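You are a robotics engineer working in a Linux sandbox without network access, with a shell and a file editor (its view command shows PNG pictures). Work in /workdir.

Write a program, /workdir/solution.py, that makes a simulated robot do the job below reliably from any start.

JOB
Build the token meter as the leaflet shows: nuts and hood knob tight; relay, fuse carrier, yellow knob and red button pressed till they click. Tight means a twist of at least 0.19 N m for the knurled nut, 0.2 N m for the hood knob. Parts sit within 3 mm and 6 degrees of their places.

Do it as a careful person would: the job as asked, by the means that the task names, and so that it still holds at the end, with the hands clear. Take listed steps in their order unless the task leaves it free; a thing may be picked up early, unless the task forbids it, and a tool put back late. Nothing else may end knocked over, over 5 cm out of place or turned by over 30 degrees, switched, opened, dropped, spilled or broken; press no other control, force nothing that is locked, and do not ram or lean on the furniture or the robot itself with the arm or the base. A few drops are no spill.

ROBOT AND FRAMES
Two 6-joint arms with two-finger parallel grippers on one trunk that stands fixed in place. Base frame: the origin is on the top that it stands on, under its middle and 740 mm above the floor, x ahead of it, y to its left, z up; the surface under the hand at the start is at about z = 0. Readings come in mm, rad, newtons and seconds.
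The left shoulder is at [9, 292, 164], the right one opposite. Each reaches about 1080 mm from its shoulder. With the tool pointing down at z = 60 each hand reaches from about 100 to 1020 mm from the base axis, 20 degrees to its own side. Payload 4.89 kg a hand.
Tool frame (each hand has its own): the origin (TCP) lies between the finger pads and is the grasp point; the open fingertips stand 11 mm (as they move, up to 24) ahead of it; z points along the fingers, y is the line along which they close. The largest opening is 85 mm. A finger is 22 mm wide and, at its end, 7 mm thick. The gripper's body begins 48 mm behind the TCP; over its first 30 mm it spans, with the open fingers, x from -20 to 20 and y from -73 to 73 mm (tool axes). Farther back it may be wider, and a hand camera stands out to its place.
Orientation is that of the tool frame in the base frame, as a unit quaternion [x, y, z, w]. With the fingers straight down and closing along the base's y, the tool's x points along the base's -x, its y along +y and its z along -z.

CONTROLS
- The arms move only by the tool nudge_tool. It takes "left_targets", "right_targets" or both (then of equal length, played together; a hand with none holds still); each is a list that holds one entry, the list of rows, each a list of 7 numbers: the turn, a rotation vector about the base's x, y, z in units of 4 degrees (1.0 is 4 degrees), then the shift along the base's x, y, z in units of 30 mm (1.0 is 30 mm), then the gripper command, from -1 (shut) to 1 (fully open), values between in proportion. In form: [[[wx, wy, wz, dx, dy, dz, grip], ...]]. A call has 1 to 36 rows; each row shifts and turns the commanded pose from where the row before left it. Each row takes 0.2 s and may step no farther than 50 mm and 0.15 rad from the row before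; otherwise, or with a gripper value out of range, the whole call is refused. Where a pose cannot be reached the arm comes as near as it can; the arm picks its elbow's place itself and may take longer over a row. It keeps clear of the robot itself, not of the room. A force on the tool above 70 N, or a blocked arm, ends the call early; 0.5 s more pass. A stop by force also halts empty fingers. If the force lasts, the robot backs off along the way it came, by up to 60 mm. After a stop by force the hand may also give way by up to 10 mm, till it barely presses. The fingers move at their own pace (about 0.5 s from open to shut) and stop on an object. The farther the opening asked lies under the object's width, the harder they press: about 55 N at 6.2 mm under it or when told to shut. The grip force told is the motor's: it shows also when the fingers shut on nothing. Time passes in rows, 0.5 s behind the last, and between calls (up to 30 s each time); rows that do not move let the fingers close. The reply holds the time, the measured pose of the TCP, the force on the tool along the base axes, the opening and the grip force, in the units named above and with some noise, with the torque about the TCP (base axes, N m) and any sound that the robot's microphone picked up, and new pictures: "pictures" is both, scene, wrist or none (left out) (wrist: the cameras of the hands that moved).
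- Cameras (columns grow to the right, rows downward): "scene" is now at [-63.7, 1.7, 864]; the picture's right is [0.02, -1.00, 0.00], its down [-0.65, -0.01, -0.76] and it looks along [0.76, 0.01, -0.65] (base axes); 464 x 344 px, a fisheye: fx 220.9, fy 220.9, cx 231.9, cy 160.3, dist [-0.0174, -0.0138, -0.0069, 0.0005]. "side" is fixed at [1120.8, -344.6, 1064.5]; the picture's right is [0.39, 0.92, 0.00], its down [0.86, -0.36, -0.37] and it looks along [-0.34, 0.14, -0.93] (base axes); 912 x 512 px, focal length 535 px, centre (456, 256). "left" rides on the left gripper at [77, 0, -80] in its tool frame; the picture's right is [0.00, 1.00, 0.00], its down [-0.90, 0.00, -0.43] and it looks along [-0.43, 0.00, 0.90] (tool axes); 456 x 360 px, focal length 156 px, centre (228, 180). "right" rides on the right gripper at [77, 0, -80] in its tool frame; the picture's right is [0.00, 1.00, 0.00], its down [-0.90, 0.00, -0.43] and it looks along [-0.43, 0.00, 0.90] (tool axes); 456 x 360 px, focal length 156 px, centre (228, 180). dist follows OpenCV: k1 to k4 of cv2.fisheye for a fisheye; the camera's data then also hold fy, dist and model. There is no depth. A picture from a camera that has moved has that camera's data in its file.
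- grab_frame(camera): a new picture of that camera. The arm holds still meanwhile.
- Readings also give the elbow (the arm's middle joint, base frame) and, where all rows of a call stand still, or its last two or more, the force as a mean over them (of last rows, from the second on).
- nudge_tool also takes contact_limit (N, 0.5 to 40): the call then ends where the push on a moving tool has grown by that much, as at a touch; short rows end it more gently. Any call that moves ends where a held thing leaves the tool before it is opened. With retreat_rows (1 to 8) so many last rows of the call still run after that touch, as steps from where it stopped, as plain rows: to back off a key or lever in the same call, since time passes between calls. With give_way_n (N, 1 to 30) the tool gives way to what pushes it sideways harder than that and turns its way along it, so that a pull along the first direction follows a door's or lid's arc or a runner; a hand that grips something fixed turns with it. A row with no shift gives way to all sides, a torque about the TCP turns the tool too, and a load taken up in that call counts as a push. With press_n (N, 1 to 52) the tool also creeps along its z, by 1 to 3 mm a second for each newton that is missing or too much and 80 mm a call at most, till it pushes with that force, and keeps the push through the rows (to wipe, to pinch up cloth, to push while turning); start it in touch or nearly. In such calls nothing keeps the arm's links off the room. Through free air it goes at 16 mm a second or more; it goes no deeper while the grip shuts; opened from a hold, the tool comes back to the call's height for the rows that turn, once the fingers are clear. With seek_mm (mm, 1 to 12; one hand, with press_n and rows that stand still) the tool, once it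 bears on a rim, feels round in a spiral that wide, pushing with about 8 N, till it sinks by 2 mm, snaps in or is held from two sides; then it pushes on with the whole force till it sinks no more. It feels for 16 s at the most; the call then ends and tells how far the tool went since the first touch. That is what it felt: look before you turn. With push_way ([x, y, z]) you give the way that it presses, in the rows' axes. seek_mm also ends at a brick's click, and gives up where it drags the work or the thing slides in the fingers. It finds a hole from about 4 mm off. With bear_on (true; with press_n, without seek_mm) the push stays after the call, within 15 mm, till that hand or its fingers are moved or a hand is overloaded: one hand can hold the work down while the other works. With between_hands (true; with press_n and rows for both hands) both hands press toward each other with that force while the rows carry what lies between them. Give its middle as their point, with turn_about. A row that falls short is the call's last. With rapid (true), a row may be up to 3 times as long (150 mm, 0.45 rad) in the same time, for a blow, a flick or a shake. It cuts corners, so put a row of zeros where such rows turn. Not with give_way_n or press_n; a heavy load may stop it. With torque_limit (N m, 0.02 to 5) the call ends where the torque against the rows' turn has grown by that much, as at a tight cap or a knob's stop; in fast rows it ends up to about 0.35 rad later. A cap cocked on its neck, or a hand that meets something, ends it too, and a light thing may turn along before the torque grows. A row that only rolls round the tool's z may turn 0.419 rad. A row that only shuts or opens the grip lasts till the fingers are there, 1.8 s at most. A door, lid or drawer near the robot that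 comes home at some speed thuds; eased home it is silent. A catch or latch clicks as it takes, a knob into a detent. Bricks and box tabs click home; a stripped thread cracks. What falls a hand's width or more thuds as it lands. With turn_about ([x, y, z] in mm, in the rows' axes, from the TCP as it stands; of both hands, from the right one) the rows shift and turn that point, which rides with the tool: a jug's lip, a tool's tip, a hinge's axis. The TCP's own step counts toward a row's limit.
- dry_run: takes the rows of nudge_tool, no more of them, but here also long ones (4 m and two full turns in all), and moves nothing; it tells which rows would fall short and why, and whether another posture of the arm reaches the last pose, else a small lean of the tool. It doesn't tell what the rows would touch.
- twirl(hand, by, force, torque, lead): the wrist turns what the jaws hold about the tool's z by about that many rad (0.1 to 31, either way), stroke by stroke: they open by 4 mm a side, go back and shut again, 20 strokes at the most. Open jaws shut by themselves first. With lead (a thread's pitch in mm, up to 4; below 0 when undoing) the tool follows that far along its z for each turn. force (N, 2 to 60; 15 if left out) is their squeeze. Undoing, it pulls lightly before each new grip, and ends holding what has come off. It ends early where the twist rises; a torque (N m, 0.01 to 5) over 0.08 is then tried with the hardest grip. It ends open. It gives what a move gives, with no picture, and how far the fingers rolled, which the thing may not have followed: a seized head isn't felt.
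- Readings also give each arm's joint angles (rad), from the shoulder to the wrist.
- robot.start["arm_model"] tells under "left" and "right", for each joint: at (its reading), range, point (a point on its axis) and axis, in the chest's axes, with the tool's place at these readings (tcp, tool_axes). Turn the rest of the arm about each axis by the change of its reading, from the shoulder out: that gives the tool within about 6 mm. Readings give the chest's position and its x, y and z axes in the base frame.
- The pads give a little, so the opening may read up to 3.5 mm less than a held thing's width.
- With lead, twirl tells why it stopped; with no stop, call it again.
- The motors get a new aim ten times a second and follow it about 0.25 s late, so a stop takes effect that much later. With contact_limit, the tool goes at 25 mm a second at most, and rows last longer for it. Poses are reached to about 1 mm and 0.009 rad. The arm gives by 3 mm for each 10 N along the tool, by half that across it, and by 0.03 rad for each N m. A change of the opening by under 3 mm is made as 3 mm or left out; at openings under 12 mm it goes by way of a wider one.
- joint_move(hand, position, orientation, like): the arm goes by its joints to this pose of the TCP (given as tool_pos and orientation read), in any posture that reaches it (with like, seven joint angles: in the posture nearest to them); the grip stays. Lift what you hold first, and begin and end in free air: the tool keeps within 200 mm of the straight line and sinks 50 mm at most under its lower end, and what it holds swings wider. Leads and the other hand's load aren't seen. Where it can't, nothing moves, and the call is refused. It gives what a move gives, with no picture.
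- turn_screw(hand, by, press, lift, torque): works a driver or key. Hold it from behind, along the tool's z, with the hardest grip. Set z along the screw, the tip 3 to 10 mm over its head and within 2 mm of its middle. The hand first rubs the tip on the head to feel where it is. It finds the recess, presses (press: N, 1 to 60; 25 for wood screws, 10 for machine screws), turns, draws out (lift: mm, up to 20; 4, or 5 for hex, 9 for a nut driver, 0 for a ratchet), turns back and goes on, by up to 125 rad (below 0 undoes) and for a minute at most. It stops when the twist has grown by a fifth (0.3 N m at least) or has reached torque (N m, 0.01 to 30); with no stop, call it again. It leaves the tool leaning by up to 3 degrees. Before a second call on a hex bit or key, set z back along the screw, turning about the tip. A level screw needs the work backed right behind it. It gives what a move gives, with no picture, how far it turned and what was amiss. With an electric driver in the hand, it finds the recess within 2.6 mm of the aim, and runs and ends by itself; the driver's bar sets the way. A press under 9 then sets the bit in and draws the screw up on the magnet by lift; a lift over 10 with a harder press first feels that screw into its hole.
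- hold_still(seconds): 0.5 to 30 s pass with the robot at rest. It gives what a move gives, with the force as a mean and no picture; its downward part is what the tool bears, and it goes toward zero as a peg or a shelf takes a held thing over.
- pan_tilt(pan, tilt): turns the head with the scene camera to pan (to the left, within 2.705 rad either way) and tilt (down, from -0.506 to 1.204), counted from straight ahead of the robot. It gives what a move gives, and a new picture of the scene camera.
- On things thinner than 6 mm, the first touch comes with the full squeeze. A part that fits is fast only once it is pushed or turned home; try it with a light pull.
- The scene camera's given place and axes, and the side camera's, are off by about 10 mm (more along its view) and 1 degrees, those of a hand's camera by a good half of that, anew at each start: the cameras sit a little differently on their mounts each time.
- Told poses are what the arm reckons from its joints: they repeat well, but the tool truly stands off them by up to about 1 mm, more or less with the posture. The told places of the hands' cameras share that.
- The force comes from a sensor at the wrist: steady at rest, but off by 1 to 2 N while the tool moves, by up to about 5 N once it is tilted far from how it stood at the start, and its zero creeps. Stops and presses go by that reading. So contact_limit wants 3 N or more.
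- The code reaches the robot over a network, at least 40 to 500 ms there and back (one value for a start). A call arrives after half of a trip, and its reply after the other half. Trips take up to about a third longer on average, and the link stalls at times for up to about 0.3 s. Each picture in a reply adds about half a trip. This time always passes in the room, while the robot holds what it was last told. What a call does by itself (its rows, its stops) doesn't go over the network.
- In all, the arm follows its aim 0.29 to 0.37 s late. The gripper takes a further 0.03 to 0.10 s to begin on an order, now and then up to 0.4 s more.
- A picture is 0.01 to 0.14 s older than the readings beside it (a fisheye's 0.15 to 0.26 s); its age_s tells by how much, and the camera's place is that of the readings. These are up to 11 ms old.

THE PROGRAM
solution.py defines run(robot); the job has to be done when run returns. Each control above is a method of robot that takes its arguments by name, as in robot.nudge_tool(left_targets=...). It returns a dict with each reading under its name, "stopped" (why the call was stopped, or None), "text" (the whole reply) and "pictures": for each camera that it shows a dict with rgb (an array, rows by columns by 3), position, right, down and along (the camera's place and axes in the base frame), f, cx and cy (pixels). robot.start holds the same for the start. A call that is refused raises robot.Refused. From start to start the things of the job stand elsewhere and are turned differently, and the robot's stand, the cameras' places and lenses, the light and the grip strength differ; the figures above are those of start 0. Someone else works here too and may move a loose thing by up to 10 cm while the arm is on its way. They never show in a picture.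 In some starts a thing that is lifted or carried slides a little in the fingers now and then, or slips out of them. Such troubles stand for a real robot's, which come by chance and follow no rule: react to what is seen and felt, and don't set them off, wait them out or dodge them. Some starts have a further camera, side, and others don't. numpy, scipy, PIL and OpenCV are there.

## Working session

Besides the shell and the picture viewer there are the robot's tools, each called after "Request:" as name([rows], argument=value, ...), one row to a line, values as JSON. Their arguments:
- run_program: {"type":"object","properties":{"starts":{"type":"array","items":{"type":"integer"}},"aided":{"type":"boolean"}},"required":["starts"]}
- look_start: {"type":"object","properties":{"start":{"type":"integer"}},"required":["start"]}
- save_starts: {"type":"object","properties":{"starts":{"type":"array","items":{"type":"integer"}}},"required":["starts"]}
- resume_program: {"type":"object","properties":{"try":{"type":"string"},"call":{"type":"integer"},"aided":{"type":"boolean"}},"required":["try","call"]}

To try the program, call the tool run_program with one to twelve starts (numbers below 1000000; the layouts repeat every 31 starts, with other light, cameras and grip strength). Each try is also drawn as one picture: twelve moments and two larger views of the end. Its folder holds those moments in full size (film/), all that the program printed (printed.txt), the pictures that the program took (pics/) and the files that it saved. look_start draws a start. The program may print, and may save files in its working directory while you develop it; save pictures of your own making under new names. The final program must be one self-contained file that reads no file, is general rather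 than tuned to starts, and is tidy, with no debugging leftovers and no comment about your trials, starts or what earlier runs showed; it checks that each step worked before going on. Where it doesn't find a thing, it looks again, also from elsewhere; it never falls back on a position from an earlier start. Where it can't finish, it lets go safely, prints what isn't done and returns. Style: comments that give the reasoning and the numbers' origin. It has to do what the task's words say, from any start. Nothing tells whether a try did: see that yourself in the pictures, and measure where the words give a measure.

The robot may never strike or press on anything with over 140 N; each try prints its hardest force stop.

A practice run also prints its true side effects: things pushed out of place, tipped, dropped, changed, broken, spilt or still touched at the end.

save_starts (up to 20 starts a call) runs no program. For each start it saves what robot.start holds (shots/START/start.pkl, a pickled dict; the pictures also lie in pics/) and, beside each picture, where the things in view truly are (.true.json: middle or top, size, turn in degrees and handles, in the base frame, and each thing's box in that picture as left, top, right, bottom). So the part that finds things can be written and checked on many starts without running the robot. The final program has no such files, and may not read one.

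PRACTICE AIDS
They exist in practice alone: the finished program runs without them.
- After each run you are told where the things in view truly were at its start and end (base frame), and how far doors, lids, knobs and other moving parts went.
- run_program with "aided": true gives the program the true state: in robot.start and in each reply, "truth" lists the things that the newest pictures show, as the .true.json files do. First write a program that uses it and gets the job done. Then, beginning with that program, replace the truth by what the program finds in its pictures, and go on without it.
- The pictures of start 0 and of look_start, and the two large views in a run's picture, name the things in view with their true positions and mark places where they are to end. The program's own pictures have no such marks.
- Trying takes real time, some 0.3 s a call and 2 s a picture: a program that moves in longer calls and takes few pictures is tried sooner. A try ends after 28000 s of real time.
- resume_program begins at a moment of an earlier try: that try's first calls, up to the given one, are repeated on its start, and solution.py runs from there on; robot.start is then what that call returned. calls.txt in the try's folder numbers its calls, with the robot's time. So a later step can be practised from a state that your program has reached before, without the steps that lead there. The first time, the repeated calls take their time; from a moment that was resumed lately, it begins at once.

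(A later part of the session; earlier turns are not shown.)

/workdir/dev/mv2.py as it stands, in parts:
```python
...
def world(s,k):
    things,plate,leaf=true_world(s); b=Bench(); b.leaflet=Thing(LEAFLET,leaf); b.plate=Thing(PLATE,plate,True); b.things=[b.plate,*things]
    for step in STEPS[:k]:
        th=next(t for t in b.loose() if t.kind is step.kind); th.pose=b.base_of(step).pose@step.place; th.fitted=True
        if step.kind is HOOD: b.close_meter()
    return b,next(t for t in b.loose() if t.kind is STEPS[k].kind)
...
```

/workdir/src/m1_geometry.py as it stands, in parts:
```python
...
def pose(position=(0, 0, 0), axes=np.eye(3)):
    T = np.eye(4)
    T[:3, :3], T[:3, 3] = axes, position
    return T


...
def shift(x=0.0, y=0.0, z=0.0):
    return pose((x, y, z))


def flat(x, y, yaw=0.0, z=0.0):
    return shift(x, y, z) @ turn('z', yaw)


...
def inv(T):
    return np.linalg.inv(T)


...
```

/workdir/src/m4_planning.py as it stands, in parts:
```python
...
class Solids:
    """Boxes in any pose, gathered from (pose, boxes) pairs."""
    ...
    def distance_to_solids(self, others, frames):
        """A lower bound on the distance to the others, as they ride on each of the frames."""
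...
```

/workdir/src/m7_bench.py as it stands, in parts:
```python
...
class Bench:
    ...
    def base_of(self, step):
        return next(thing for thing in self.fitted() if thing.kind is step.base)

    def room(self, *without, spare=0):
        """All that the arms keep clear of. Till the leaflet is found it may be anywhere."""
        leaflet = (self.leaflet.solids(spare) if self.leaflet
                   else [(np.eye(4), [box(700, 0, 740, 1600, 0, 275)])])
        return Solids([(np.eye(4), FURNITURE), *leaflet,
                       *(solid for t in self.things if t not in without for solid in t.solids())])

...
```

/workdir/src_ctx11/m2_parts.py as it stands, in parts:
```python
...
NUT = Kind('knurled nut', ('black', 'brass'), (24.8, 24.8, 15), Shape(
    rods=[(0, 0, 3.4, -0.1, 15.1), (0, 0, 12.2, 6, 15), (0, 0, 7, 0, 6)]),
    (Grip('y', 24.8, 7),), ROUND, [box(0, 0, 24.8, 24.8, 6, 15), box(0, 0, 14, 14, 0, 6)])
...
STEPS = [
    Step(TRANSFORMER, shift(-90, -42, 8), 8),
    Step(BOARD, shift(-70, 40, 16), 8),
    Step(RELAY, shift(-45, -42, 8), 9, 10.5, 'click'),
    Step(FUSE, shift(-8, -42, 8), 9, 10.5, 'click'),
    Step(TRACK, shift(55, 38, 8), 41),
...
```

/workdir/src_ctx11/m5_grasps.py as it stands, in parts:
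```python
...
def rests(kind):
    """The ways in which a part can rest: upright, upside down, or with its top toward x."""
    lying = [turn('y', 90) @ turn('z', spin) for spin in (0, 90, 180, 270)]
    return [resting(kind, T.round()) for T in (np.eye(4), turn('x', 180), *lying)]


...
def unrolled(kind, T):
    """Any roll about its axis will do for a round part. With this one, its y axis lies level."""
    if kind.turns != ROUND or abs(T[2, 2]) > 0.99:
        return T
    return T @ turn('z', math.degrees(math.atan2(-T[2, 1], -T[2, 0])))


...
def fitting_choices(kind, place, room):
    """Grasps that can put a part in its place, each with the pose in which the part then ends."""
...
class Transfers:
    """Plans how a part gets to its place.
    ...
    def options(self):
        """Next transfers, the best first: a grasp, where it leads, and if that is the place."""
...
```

View /workdir/pics/m.png

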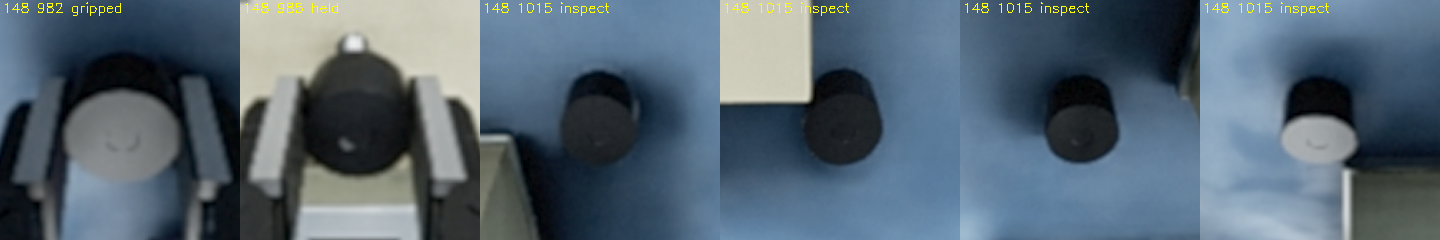

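```bash
cd /workdir && cat > dev/dr.py <<'E'
# parts dropped on the plate's floor: is there a grasp, or a drag to one?  dr.py seed count [k...]
from mv2 import *
def floor_cases(seed,count,ks):
    rng=np.random.default_rng(seed); n=0
    while n<count:
        s,k=int(rng.integers(31)),int(rng.choice(ks)); b,th=world(s,k); kind=th.kind
        for _ in range(200):
            rest=rests(kind)[rng.choice([0,0,0,1,2,3] if kind is not NUT else [0,1])]
            T=b.plate.pose@flat(rng.uniform(-120,120),rng.uniform(-75,75),rng.uniform(0,360),8)@rest
            if b.room(th).distance_to_solids(Solids([(np.eye(4),kind.bulk)]),(shift(z=1)@T)[None])[0]>0.3: break
        else: continue
        n+=1; th.pose=unrolled(kind,T); yield n,s,k,b,th
def has_plan(b,th,step):
    fits=list(fitting_choices(step.kind,b.base_of(step).pose@step.place,b.room(*b.things)))
    return next((o for spare in (0,-5) for o in Transfers(th,fits,b.room(th,spare=spare)).options()),None)
if __name__=='__main__':
  for n,s,k,b,th in floor_cases(int(sys.argv[1]),int(sys.argv[2]),[int(a) for a in sys.argv[3:]]):
    t0=time.time(); at=inv(b.plate.pose)@th.pose; txt=''
    for attempt in range(4):
        o=has_plan(b,th,STEPS[k])
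        if o: txt+=f' ok p{o[0].play:.0f}'; break
        txt+=' NOGRASP'
        if 'drags' not in globals(): break
        t1=time.time(); d=next(drags(th,b.room(th)),None)
        if d is None: txt+=f' NODRAG({time.time()-t1:.0f}s)'; break
        txt+=f' drag{d[2][:2,3].round()}({time.time()-t1:.0f}s)'; th.pose=d[2]@th.pose
    print(n,s,th.kind.name,'up' if at[2,2]>.7 else 'down' if at[2,2]<-.7 else 'side',at[:2,3].round(),txt,f'{time.time()-t0:.0f}s',flush=True)
E
cd dev; export OMP_NUM_THREADS=1 OPENBLAS_NUM_THREADS=1; (timeout 500 python3 dr.py 1 70 2 3 5 6 8 9 > /tmp/d1.txt & timeout 500 python3 dr.py 2 70 2 3 5 6 8 9 > /tmp/d2.txt; wait); cat /tmp/d1.txt /tmp/d2.txt | awk '{k=$3; n[k]++; if ($0 ~ /NOGRASP/) f[k]++} END {for (k in n) print k, n[k], f[k]+0}'; cat /tmp/d1.txt /tmp/d2.txt | grep NOGRASP | head -40
```

```text
gauge 30 2
relay 17 0
magnet 23 6
knurled 44 2
fuse 26 1
39 30 magnet side [-12.  -4.]  NOGRASP 1s
67 30 knurled nut up [-69. -11.]  NOGRASP 10s
69 1 gauge rail up [-6. 13.]  NOGRASP 11s
3 28 knurled nut down [79. -0.]  NOGRASP 13s
15 22 fuse carrier side [-64.   8.]  NOGRASP 11s
19 7 magnet up [-53. -12.]  NOGRASP 11s
46 1 magnet side [-37. -10.]  NOGRASP 1s
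47 25 gauge rail up [-12.  53.]  NOGRASP 11s
50 20 magnet side [105. -24.]  NOGRASP 1s
53 16 magnet up [-90. -15.]  NOGRASP 11s
64 29 magnet side [ -0. -23.]  NOGRASP 1s
```

```bash
cd /workdir; ls; wc -l src/*; cat build.py; cat dev/ed.py
```

```text
__pycache__
build.py
dev
final_A.py
pics
runs
shots
solution.py
src
src_ctx10
src_ctx11
src_ctx3
src_ctx4
src_ctx5
src_ctx6
src_ctx8
src_ctx9
start0
summ.py
   103 src/m1_geometry.py
   231 src/m2_parts.py
   174 src/m3_edges.py
   230 src/m4_planning.py
   271 src/m5_grasps.py
   148 src/m6_hand.py
   228 src/m6a_colour.py
   261 src/m7_bench.py
   530 src/m8_job.py
  2176 total
import glob,sys,re
mode=sys.argv[1]
src=''.join(open(f).read() for f in sorted(glob.glob('/workdir/src/m*.py')))
if mode=='final':
    src=''.join(l for l in src.splitlines(True) if not l.rstrip().endswith('#D'))
else:
    src+=open('/workdir/dev/hooks.py').read()
    for f in sys.argv[2:]: src+='\n'+open('/workdir/dev/'+f).read()
compile(src,'solution.py','exec')
open('/workdir/solution.py','w').write(src)
print(len(src.splitlines()),'lines')
def sub(f,a,b):
    f='/workdir/'+f; s=open(f).read(); assert s.count(a)==1,(f,a,s.count(a)); open(f,'w').write(s.replace(a,b))
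def between(f,a,b,new):
    f='/workdir/'+f; s=open(f).read(); i=s.index(a); j=s.index(b,i) if b else len(s); open(f,'w').write(s[:i]+new+s[j:])
M1,M2,M3,M4,M5,M6,M6A,M7,M8=['src/'+n+'.py' for n in 'm1_geometry m2_parts m3_edges m4_planning m5_grasps m6_hand m6a_colour m7_bench m8_job'.split()]
```

```bash
cd /workdir; cat src/m8_job.py
```

```text
# ---------------------------------------------------------------- the job

PARKED = {'left': shift(500, 450, 380) @ DOWN, 'right': shift(560, -600, 340) @ DOWN}
CAMERA = shift(77, 0, -80)
# Points over which each hand takes a picture, so that every part shows in two or more.
STATIONS = {'right': ((680, -240), (860, -230), (860, -540), (650, -560)),
            'left': ((650, 170), (860, 240))}
OFFSETS = np.mgrid[-3:3.1:0.25, -3:3.1:0.25].reshape(2, -1).T   # where a seat may truly be
SQUEEZE = 12.0   # an opening this far under a part's width gives the full grip
TIGHT = 0.28     # N m; the job asks for 0.19 and 0.2, and the sensor is good to about 0.03
# The rolls between which the fingers work a nut. Beyond them they would strike the cover's handle.
STROKE = (-66, 34)
PATIENCE = 8     # failures in a row after which a part is given up


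def overlooks(point, heights, headings=(0, 40, -40, 180), leans=(0, 10, 20, 30, 40)):
    """Tool poses from which the camera sees the point from that high over it, clear of the pads."""
    for height, lean, heading in itertools.product(heights, leans, headings):
        back = height * math.tan(math.radians(7 + lean))
        yield (shift(*point) @ turn('z', heading) @ shift(-back, 0, height) @ turn('y', -lean)
               @ DOWN @ inv(CAMERA))


def nearest_first(point):
    return SIDES[::-1] if point[1] > 60 else SIDES


def close_looks(tool):
    """Tool poses from which the camera sees what lies between the fingers of that pose."""
    return (tool @ shift(-aside, 0, -back) for back in (50, 75, 100, 140)
            for aside in (65, 40, 20, 0))


def is_seated(thing, step, place):
    """Whether a loose part stands in its seat already, as when it was let go there."""
    offsets = (change(place @ turn('z', yaw), thing.pose) for yaw in thing.kind.turns)
    return any(math.hypot(*off[:2]) < 2.5 and off[2] < step.engaged
               and np.linalg.norm(off[3:]) < (5 if thing.kind.size[0] > 30 else 14)
               for off in offsets)


def take_as_upside_down(hand, thing):
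    """Corrects the belief about a part whose two ends look alike, held or not."""
    thing.pose = turned_over(thing.kind, thing.pose)
    hand.load = [(turned_over(thing.kind, held), boxes) for held, boxes in hand.load]


class Job:
    def __init__(self, robot):
        self.hands = {side: Hand(robot, side) for side in SIDES}
        self.bench = Bench()
        self.to_do = list(STEPS)
        self.surveys = 0
        self.misses = []   # the tool poses of the grasps that failed since the last good one

    def use(self, side):
        """That hand, once the other one is out of its way."""
        for other in self.hands.values():
            if other.side != side and apart(other.aim, PARKED[other.side])[0] > 5:
                other.travel(PARKED[other.side], self.bench.room())
        return self.hands[side]

    # ------------------------------------------------------------ looking

    def overlook(self, point, *poses, sides=None):
        """A picture of the point from the first of these overlooks for which a hand has room."""
        for side in sides or nearest_first(point):
            tools = np.array(list(overlooks(point, *poses)))
            tools = tools[clearance(side, tools, 85, self.bench.room()) > 4 * CLEAR]
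            if len(tools):
                hand = self.use(side)
                hand.opening = 85.0
                return [hand.look(tools, self.bench.room())]
        return []

    def surround(self, point, height, sides=None):
        """Pictures of the point from its left and its right."""
        return [view for way in (1, -1) for view in self.overlook(
            point[:2] - (0, 40 * way), [height], way * np.array((90, 60, 30, 0)), sides=sides)]

    def inspect(self, thing):
        """Close, slanting pictures of a part from as many sides as can be reached."""
        point, views = thing.middle(), []
        heights = (75 + max(thing.kind.size)) * np.array((1, 1.3, 1.7))
        for side in nearest_first(point):
            for heading in (0, 90, 180, -90) if len(views) < 3 else ():
                views += self.overlook(point, heights, heading + np.array((0, 30, -30)),
                                       (25, 40, 10), sides=[side])
        for view in views: keep('inspect', view, kind=thing.kind.name, pose=thing.pose)  #D
        return views

    def prepare(self):
        """Calibrates the cameras and finds the leaflet, the plate and the parts."""
        bench, views = self.bench, []
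        for hand in self.hands.values():
            pair = [View(hand)]
            hand.opening = 40.0
            hand.rise(max(400 - hand.tool[2, 3], 0), 30, pictures='wrist')
            pair.append(View(hand))
            calibrate_on_fingers(hand, pair)
            views += pair
        self.find_leaflet(views)
        self.find_parts()
        self.locate_meter()

    def find_leaflet(self, views):
        leaflet = Thing(LEAFLET, np.eye(4))
        # The plate and the hood side by side look a little like it, so an early match must be good.
        for height, enough in ((440, 1.8), (500, 1.7), (560, 1.4)):
            for point in ((560, -240), (700, -420), (700, -60)):
                views = views + self.overlook(point, [height], sides=['right'])
            score, leaflet.pose = self.bench.find(leaflet, views, ((330, 800), AREA[1]), [shift()])
            if score > enough * SURE:
                self.bench.leaflet = leaflet
                return
        raise Trouble('the leaflet, which the arms must keep clear of, was not found')

    def survey(self):
        """Pictures of the whole mat, from other places than the last time."""
        height, dx, dy = ((325, 0, 0), (250, 40, 130), (250, -40, -130))[self.surveys % 3]
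        self.surveys += 1
        views = [view for side, points in STATIONS.items() for x, y in points
                 for view in self.overlook((x + dx, y + dy), [height], sides=[side])]
        for view in views: keep('survey', view)  #D
        return views

    def find_parts(self):
        """Finds the plate and the parts. While one of them is doubtful, it adds more pictures."""
        bench, views = self.bench, []
        for enough in (1.3 * SURE, 1.15 * SURE, 0):
            views += self.survey()
            if bench.take_stock([PLATE, *(step.kind for step in STEPS)], views) > enough:
                break
        bench.plate = next((thing for thing in bench.things if thing.kind is PLATE), None)
        if not bench.plate:
            raise Trouble('the back plate was not found')
        bench.plate.fitted, bench.plate.lost = True, False

    def locate_meter(self):
        """Measures the meter from all sides, and searches for it if it has been moved."""
        bench = self.bench
        for _ in range(3):
            at = bench.plate.pose[:3, 3]
            views = (self.overlook(at, [260], sides=['right']) + self.surround(at, 200, ['right'])
                     + self.overlook(at, [220], (150, -150), sides=['right']))
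            for view in views: keep('plate', view, kind=PLATE.name, pose=bench.plate.pose)  #D
            if (bench.measure_meter(views, (6, 4, 3, 2, 1.5))
                    and bench.measure_meter(views, camera=1)):
                return
            bench.find_meter(views)
        raise Trouble('the back plate is not to be found')

    def sight(self, thing):
        """Pictures of a part that stands as it did, where it was or nearby. Else it is lost."""
        bench, at = self.bench, thing.pose[:3, 3]
        views = self.overlook(at[:2], [260])
        for view in views: keep('high', view, kind=thing.kind.name, pose=thing.pose)  #D
        thing.lost = not (views and (bench.recognise(thing, views)
                                     or bench.recognise(thing, views + self.surround(at, 200))))
        return views

    def check_round(self, thing, views):
        """Looks for the neighbours that are gone from their places; they may be in the way now."""
        for other in self.bench.missing(views[0]) if views else ():
            if other is not thing:
                note('MISSING', other.kind.name)  #D
                self.sight(other)

    def locate(self, kind):
        """Finds a loose part of that kind. Returns it and the pictures that show it."""
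        bench = self.bench
        if not any(thing.kind is kind for thing in bench.loose()):
            bench.things.append(Thing(kind, bench.plate.pose, lost=True))
        thing = next(thing for thing in bench.loose() if thing.kind is kind)
        views = [] if thing.lost else self.sight(thing)
        if thing.lost:
            return thing, self.hunt(thing)
        self.check_round(thing, views)
        return thing, views

    def hunt(self, thing):
        """Looks for a part that may lie any way up: round where it was, then all over the mat."""
        bench, was, at = self.bench, thing.pose, thing.middle()
        thing.lost, height = True, 200 + 0.6 * max(thing.kind.size)
        for area in (around(at, 250), AREA, AREA):
            views = (self.survey() if area is AREA
                     else self.overlook(at[:2], [height + 50]) + self.surround(at, height))
            for view in views: keep('around', view, kind=thing.kind.name, pose=thing.pose)  #D
            self.check_round(thing, views)
            best = (0.0, was, [])
            for point in itertools.islice(bench.traces(thing, views, area), 3) if views else ():
                thing.pose = shift(*(point - at)) @ was
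                close = self.inspect(thing)
                note('trace', point, len(close)); dump(self, 'hunt', thing=bench.things.index(thing), point=point)  #D
                if close:
                    found = (*bench.identify(thing, close, point), close)
                    best = max(best, found, key=lambda match: match[0])
                # Another part of its colour may come near this score.
                if best[0] > 1.4 * SURE:
                    break
            if best[0] > 1.2 * SURE:
                thing.pose, thing.lost = best[1], False
                return best[2]
            thing.pose = was
        raise Trouble(f'the {thing.kind.name} was not found')

    # ------------------------------------------------------------ handling

    def take(self, thing, grasp, views):
        """Closes the fingers on the part. Returns a picture of it as it is gripped."""
        hand, bench, kind = self.use(grasp.side), self.bench, thing.kind
        # From close by one side will do, unless the part's height and slant are unknown too.
        on_mat = lies_flat(kind, thing.pose)
        views = [] if on_mat else list(views)
        hand.opening = 85.0
        looks = [*close_looks(thing.pose @ grasp.tool), *overlooks(thing.middle(), (170, 220))]
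        views.append(hand.look(looks, bench.room()))
        keep('close', views[-1], kind=kind.name, pose=thing.pose)  #D
        reaches = (9, 6, 4, 3, 2, 1.5) if on_mat else (3, 2)
        T, share = bench.refine(thing, thing.pose, views, reaches)
        note('close', change(thing.pose, T), share)  #D
        if share < 0.25:
            raise Trouble(f'the {kind.name} is not where it was seen')
        way = way_up(T @ grasp.tool)
        above = shift(*(40 * way)) @ T @ grasp.tool
        # Wider fingers hide less of the part, but on the meter there is no room for them.
        hand.grip(grasp.gap + 20 * on_mat)
        hand.travel(above, bench.room(), pictures='wrist')
        keep('above', View(hand), kind=kind.name, pose=T)  #D
        thing.pose, share = bench.refine(thing, T, [*views, View(hand)], (3, 2, 1.5, 1.5))
        note('above', change(T, thing.pose), share)  #D
        goal = thing.pose @ grasp.tool
        hand.opening = grasp.gap
        hand.settle(shift(*(40 * way)) @ goal)
        if hand.lower(goal[2, 3], 5, way) and hand.tool[2, 3] > goal[2, 3] + grasp.slack:
            raise Trouble(f'the fingers met something over the {kind.name}')
        hand.grip(grasp.width - SQUEEZE, pictures='wrist')
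        # The opening reads true to 0.4 mm; a round part may be gripped a little off its middle.
        closed, under = hand.gap, 0.4 + 0.03 * grasp.width
        if not (-under < closed - grasp.width < 2.5 if on_mat else abs(closed - grasp.width) < 5):
            hand.grip(grasp.gap)
            raise Trouble(f'the fingers closed to {closed} mm on the {kind.name}')
        # The pads square and centre the part across their faces.
        held = inv(grasp.tool)
        held[[0, 2], 3] = (inv(hand.tool) @ thing.pose)[[0, 2], 3]
        hand.load, hand.clicked, thing.lost = [(held, kind.bulk)], False, not on_mat
        keep('gripped', View(hand), kind=kind.name, pose=hand.tool @ held)  #D
        return View(hand)

    def lift(self, hand, thing):
        """Lifts the part off the mat, or clear of the meter's rods."""
        T = hand.tool @ hand.load[0][0]
        height = 20 if lies_flat(thing.kind, thing.pose) else 92 - extent(thing.kind, T)[0][2]
        # The heaviest part weighs under 4 N. More means that it is caught on something.
        if hand.rise(max(height, 10), 5, contact_limit=8):
            thing.pose = hand.tool @ hand.load[0][0]
            self.release(hand)
            raise Trouble(f'the {thing.kind.name} is stuck')

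    def set_down(self, hand, thing, spot):
        """Carries the part to that pose on the mat and lets go once it stands."""
        goal = spot @ inv(hand.load[0][0])
        hand.travel(shift(z=22) @ goal, self.bench.room(thing))
        hand.lower(goal[2, 3] - 10, 4)
        note('set down', hand.tool[2, 3] - goal[2, 3])  #D
        # If it touches too early or too late, it is not held as was thought.
        thing.lost |= abs(hand.tool[2, 3] - goal[2, 3]) > 2.5 or not lies_flat(thing.kind, spot)
        thing.pose = spot
        self.release(hand)

    def release(self, hand, play=7):
        """Opens by that much and takes the fingers straight up, out of the way."""
        hand.load = []
        hand.grip(hand.gap + play)
        hand.rise(max(40, 95 - hand.tool[2, 3]), 5)

    def seat(self, hand, thing, step, goal):
        """Lowers the part into its seat. Where it bears on the rim, it tries again a little aside.

        The measured place is good to about 1 mm, and the tightest seats have 0.5 mm of play. Each
        miss rules out the places round it, and the likeliest place left is tried next. A touch
        below the rim means that the part has met the bevel round the seat.
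        """
        chance, touches = np.exp(-(OFFSETS ** 2).sum(1) / 3), np.zeros((0, 3))
        near = np.linalg.norm(OFFSETS[:, None] - OFFSETS, axis=-1) < 0.7
        for k in range(12 if step.kind is HOOD else 30):
            dips = touches[:, 2].max(initial=0) - touches[:, 2]
            beside = np.linalg.norm(OFFSETS[:, None] - touches[:, :2], axis=-1) < 1.5
            offset = OFFSETS[(near @ (chance * (1 + 4 * beside[:, dips > 1.2].any(1)))).argmax()]
            hand.settle(shift(*offset, step.entry + 3) @ goal, 5)
            hand.lower(goal[2, 3] - 4)
            touches = np.vstack([touches, (hand.tool - goal)[:3, 3]])
            note('lowered', k, touches[-1])  #D
            if touches[-1, 2] < step.engaged:
                return
            for tried, left in ((touches[-1, :2], 0.1), (offset, 0.6)):
                chance[np.linalg.norm(OFFSETS - tried, axis=1) < 0.7] *= left
            hand.rise(step.entry + 3 - touches[-1, 2], 3)
        raise Trouble(f'the {step.kind.name} does not go into its seat')

    def click_in(self, hand, thing, goal):
        """Presses the part till it clicks, and lets go."""
        kind, home = thing.kind, goal[2, 3]
        # The right way up, a block is a tight fit. Upside down it drops in, and never clicks.
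        loose = hand.press(45, home + 1.5) < 13 and kind in BLOCKS
        hand.press(18 if loose else 45, home - 3)
        hand.ease_off()
        note('pressed', (hand.tool - goal)[:3, 3], loose, hand.clicked)  #D
        if hand.clicked or not loose:
            self.release(hand)
        if not hand.clicked and not loose:
            # It slid in the pads. The shut fingertips can push harder.
            top = pose(apply(thing.pose, (0, 0, kind.size[2] + fingertip(0))), goal[:3, :3])
            hand.grip(0)
            hand.settle(shift(z=18) @ top)
            hand.lower(top[2, 3] - 3)
            hand.press(55, top[2, 3] - 3)
            hand.ease_off()
            note('tip pressed', (hand.tool - top)[:3, 3], hand.clicked)  #D
            hand.rise(30)
        if not hand.clicked:
            if kind in BLOCKS:
                take_as_upside_down(hand, thing)
            raise Trouble(f'the {kind.name} does not click')

    def screw_down(self, hand, thing, goal):
        """Turns the part down its thread of 1 mm pitch, stroke by stroke, till it is tight."""
        kind = thing.kind
        width, left = kind.grips[0].width, hand.tool[2, 3] - goal[2, 3]
        hand.load = []
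        hand.grip(width + 4)
        # From here on the fingers turn about the thread's axis, wherever they held the part.
        on_axis = (thing.pose @ tool_for(kind.grips[0], 0, 0))[:3, 3]
        hand.settle(shift(z=left) @ pose(on_axis, goal[:3, :3]))
        centre = shift(z=-left) @ hand.aim
        for stroke in range(34):
            # The fingers stay high enough for their links to pass over the return rod.
            first, last = (shift(z=max(left, 2.5)) @ centre @ turn('z', a) for a in STROKE)
            hand.swing(first, width + 4, 20)
            idle = hand.twist
            # A light push starts the thread. Slow strokes near its end keep the stop gentle.
            snug = hand.swing(shift(z=-2 * (stroke < 4)) @ last, width - SQUEEZE,
                              14 if left > 0.7 else 6, torque_limit=0.12)
            left -= apart(first, hand.tool)[1] / 360
            note('stroke', apart(first, hand.tool)[1], snug, left, hand.twist - idle)  #D
            if hand.gap < width - 4.5:
                raise Trouble(f'the {kind.name} is no longer between the fingers')
            # The rest goes in small steps, and the twist is read at rest after each.
            while snug and apart(hand.aim, last)[1] > 4:
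                hand.move(hand.aim @ turn('z', 3))
                note('twist', apart(first, hand.tool)[1], hand.twist - idle)  #D
                snug = hand.twist - idle > 0.05
                if hand.twist - idle > TIGHT:
                    self.release(hand, 4)
                    if left > 2.5:
                        raise Trouble(f'the {kind.name} jams before the end of its thread')
                    return
        self.release(hand, 4)
        raise Trouble(f'the {kind.name} does not get tight')

    def insert(self, thing, step, end, gripped):
        """Brings the held part over its place and into its seat. Returns its pose when home."""
        hand, bench, kind = gripped.hand, self.bench, thing.kind
        base, held = bench.base_of(step), hand.load[0][0]
        place = inv(base.pose) @ end
        view = hand.look((shift(z=step.entry + z) @ end @ inv(held) for z in range(12, 120, 8)),
                         bench.room(thing))
        keep('held', view, kind=kind.name, pose=view.tool @ held)  #D
        thing.pose = view.tool @ held
        if has_slid(gripped, view, kind.shape, held):
            raise Trouble(f'the {kind.name} has slid in the fingers')
        # The hood hides the whole plate, but its pegs guide it from 3 mm off.
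        if kind is not HOOD and not bench.measure_meter([view]):
            raise Trouble('the meter is not where it was')
        if base is not bench.plate:
            bench.measure_part(base, view)
        self.seat(hand, thing, step, base.pose @ place @ inv(held))
        return base.pose @ place

    def finish(self, hand, thing, step, end):
        """Makes the seated part fast, lets go, and looks whether it sits in its place."""
        bench, goal = self.bench, end @ inv(hand.load[0][0])
        thing.pose = end
        if step.finish == 'screw':
            self.screw_down(hand, thing, goal)
        elif step.finish == 'click':
            try:
                self.click_in(hand, thing, goal)
            finally:
                thing.fitted = hand.clicked
        else:
            self.release(hand)
        # A click or a tight thread is proof enough.
        thing.fitted = step.finish != 'set'
        hand.opening = 85.0
        view = hand.look([*close_looks(goal), *overlooks(thing.middle(), (170, 220))], bench.room())
        keep('fitted', view, kind=thing.kind.name, pose=thing.pose, plate=bench.plate.pose)  #D
        if not bench.measure_part(thing, view) and not thing.fitted:
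            raise Trouble(f'the {thing.kind.name} does not sit in its place')
        thing.fitted = True

    # ------------------------------------------------------------ step by step

    def plan(self, thing, fits):
        """The next transfer.

        Only if there is no other may the elbow pass the leaflet more closely, or a grasp that
        has failed be tried again.
        """
        # On the open mat a single miss is chance, and no fault of the grasp.
        chance = len(self.misses) < 2 and lies_flat(thing.kind, thing.pose)
        for avoid, spare in itertools.product(([] if chance else self.misses, []), (0, -5)):
            room = self.bench.room(thing, spare=spare)
            for option in Transfers(thing, fits, room, avoid).options():
                return option
        raise Trouble(f'no hand can bring the {thing.kind.name} to its place')

    def transfer(self, thing, step, grasp, end, home, views):
        """Takes the part home, or to a spot on the mat. If it will not go home, it is put back."""
        hand = self.hands[grasp.side]
        gripped = self.take(thing, grasp, views)
        self.lift(hand, thing)
        if not home:
            return self.set_down(hand, thing, end)
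        try:
            self.finish(hand, thing, step, self.insert(thing, step, end, gripped))
        except Trouble as trouble:
            if hand.load and not isinstance(trouble, Slipped):
                note('putting back', trouble)  #D
                self.lift(hand, thing)
                self.set_down(hand, thing, gripped.tool @ hand.load[0][0])
            raise

    def advance(self, thing, views, step, only_fetch):
        """Moves the part once: to a better spot on the mat, or home. Returns whether it is done."""
        bench = self.bench
        if step.kind is HOOD and lies_flat(HOOD, thing.pose):
            # Once in the hand, the hood hides the meter.
            self.locate_meter()
        place = bench.base_of(step).pose @ step.place
        fits = list(fitting_choices(step.kind, place, bench.room(*bench.things)))
        if not fits:
            raise Trouble(f'no hand reaches the place of the {step.kind.name}')
        if step.finish != 'set' and is_seated(thing, step, place):
            note('SEATED', change(place, thing.pose))  #D
            grasp, end = fits[0]
            thing.pose = shift(z=(thing.pose - end)[2, 3]) @ end
            self.finish(self.take(thing, grasp, views).hand, thing, step, end)
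            return True
        grasp, end, home = self.plan(thing, fits)
        note('plan', thing.kind.name, grasp.side, round(math.degrees(math.acos(min(1, -(thing.pose @ grasp.tool)[2, 2])))), grasp.width, home, grasp.play, six(thing.pose), six(end))  #D
        if not (home and only_fetch):
            self.misses.append(thing.pose @ grasp.tool)
            self.transfer(thing, step, grasp, end, home, views)
            self.misses = []
        return home

    def do(self, step, only_fetch=False):
        """Repeats till the part is home. After any trouble it looks afresh at meter and part."""
        in_a_row = 0
        for _ in range(30):
            thing = None
            try:
                if in_a_row and step.kind is not HOOD:
                    self.locate_meter()
                thing, views = self.locate(step.kind)
                if self.advance(thing, views, step, only_fetch):
                    return
                in_a_row = 0
            except Trouble as trouble:
                print(f'{step.kind.name}: {trouble}')
                note('TROUBLE', trouble)  #D
                for hand in self.hands.values():
                    if hand.load:
                        thing.pose = hand.tool @ hand.load[0][0]
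                self.let_go()
                if thing and thing.fitted:
                    return
                if thing:
                    thing.lost = True
                in_a_row += 1
                if in_a_row == PATIENCE:
                    break
        raise Trouble(f'the {step.kind.name} could not be fitted')

    def let_go(self):
        """Puts down what a hand still holds, right there, and lifts a low or hemmed-in hand."""
        for hand in self.hands.values():
            with contextlib.suppress(Trouble):
                if hand.load and hand.gap > hand.opening + 2:
                    hand.lower(20, 4)
                    self.release(hand)
            hand.load = []
            with contextlib.suppress(Trouble):
                # A part that has slipped is still taken to hang between the fingers.
                if hand.tool[2, 3] < 120 or not hand.way_to(PARKED[hand.side], self.bench.room()):
                    hand.back_off()

    def build(self):
        if 'STATE' in globals(): restore(self); self.prepare = lambda: None  #D
        self.prepare()
        while self.to_do:
            note('STEP', len(STEPS) - len(self.to_do), self.to_do[0].kind.name); dump(self)  #D
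            if self.to_do[0].kind is HOOD:
                # The hood would bar the way to parts that lie far behind the meter.
                for step in self.to_do[1:]:
                    self.do(step, only_fetch=True)
            self.do(self.to_do[0])
            if self.to_do.pop(0).kind is HOOD:
                self.bench.close_meter()

    def withdraw(self):
        self.let_go()
        for side in SIDES:
            with contextlib.suppress(Trouble):
                self.use(side)


def run(robot):
    robot = Spy(robot)  #D
    job = Job(robot)
    try:
        job.build()
        print('The token meter is built.')
    except (Trouble, robot.Refused) as trouble:
        note(traceback.format_exc())  #D
        print(f'Stopped: {trouble}. Not fitted:', ', '.join(step.kind.name for step in job.to_do))
    job.withdraw()
```

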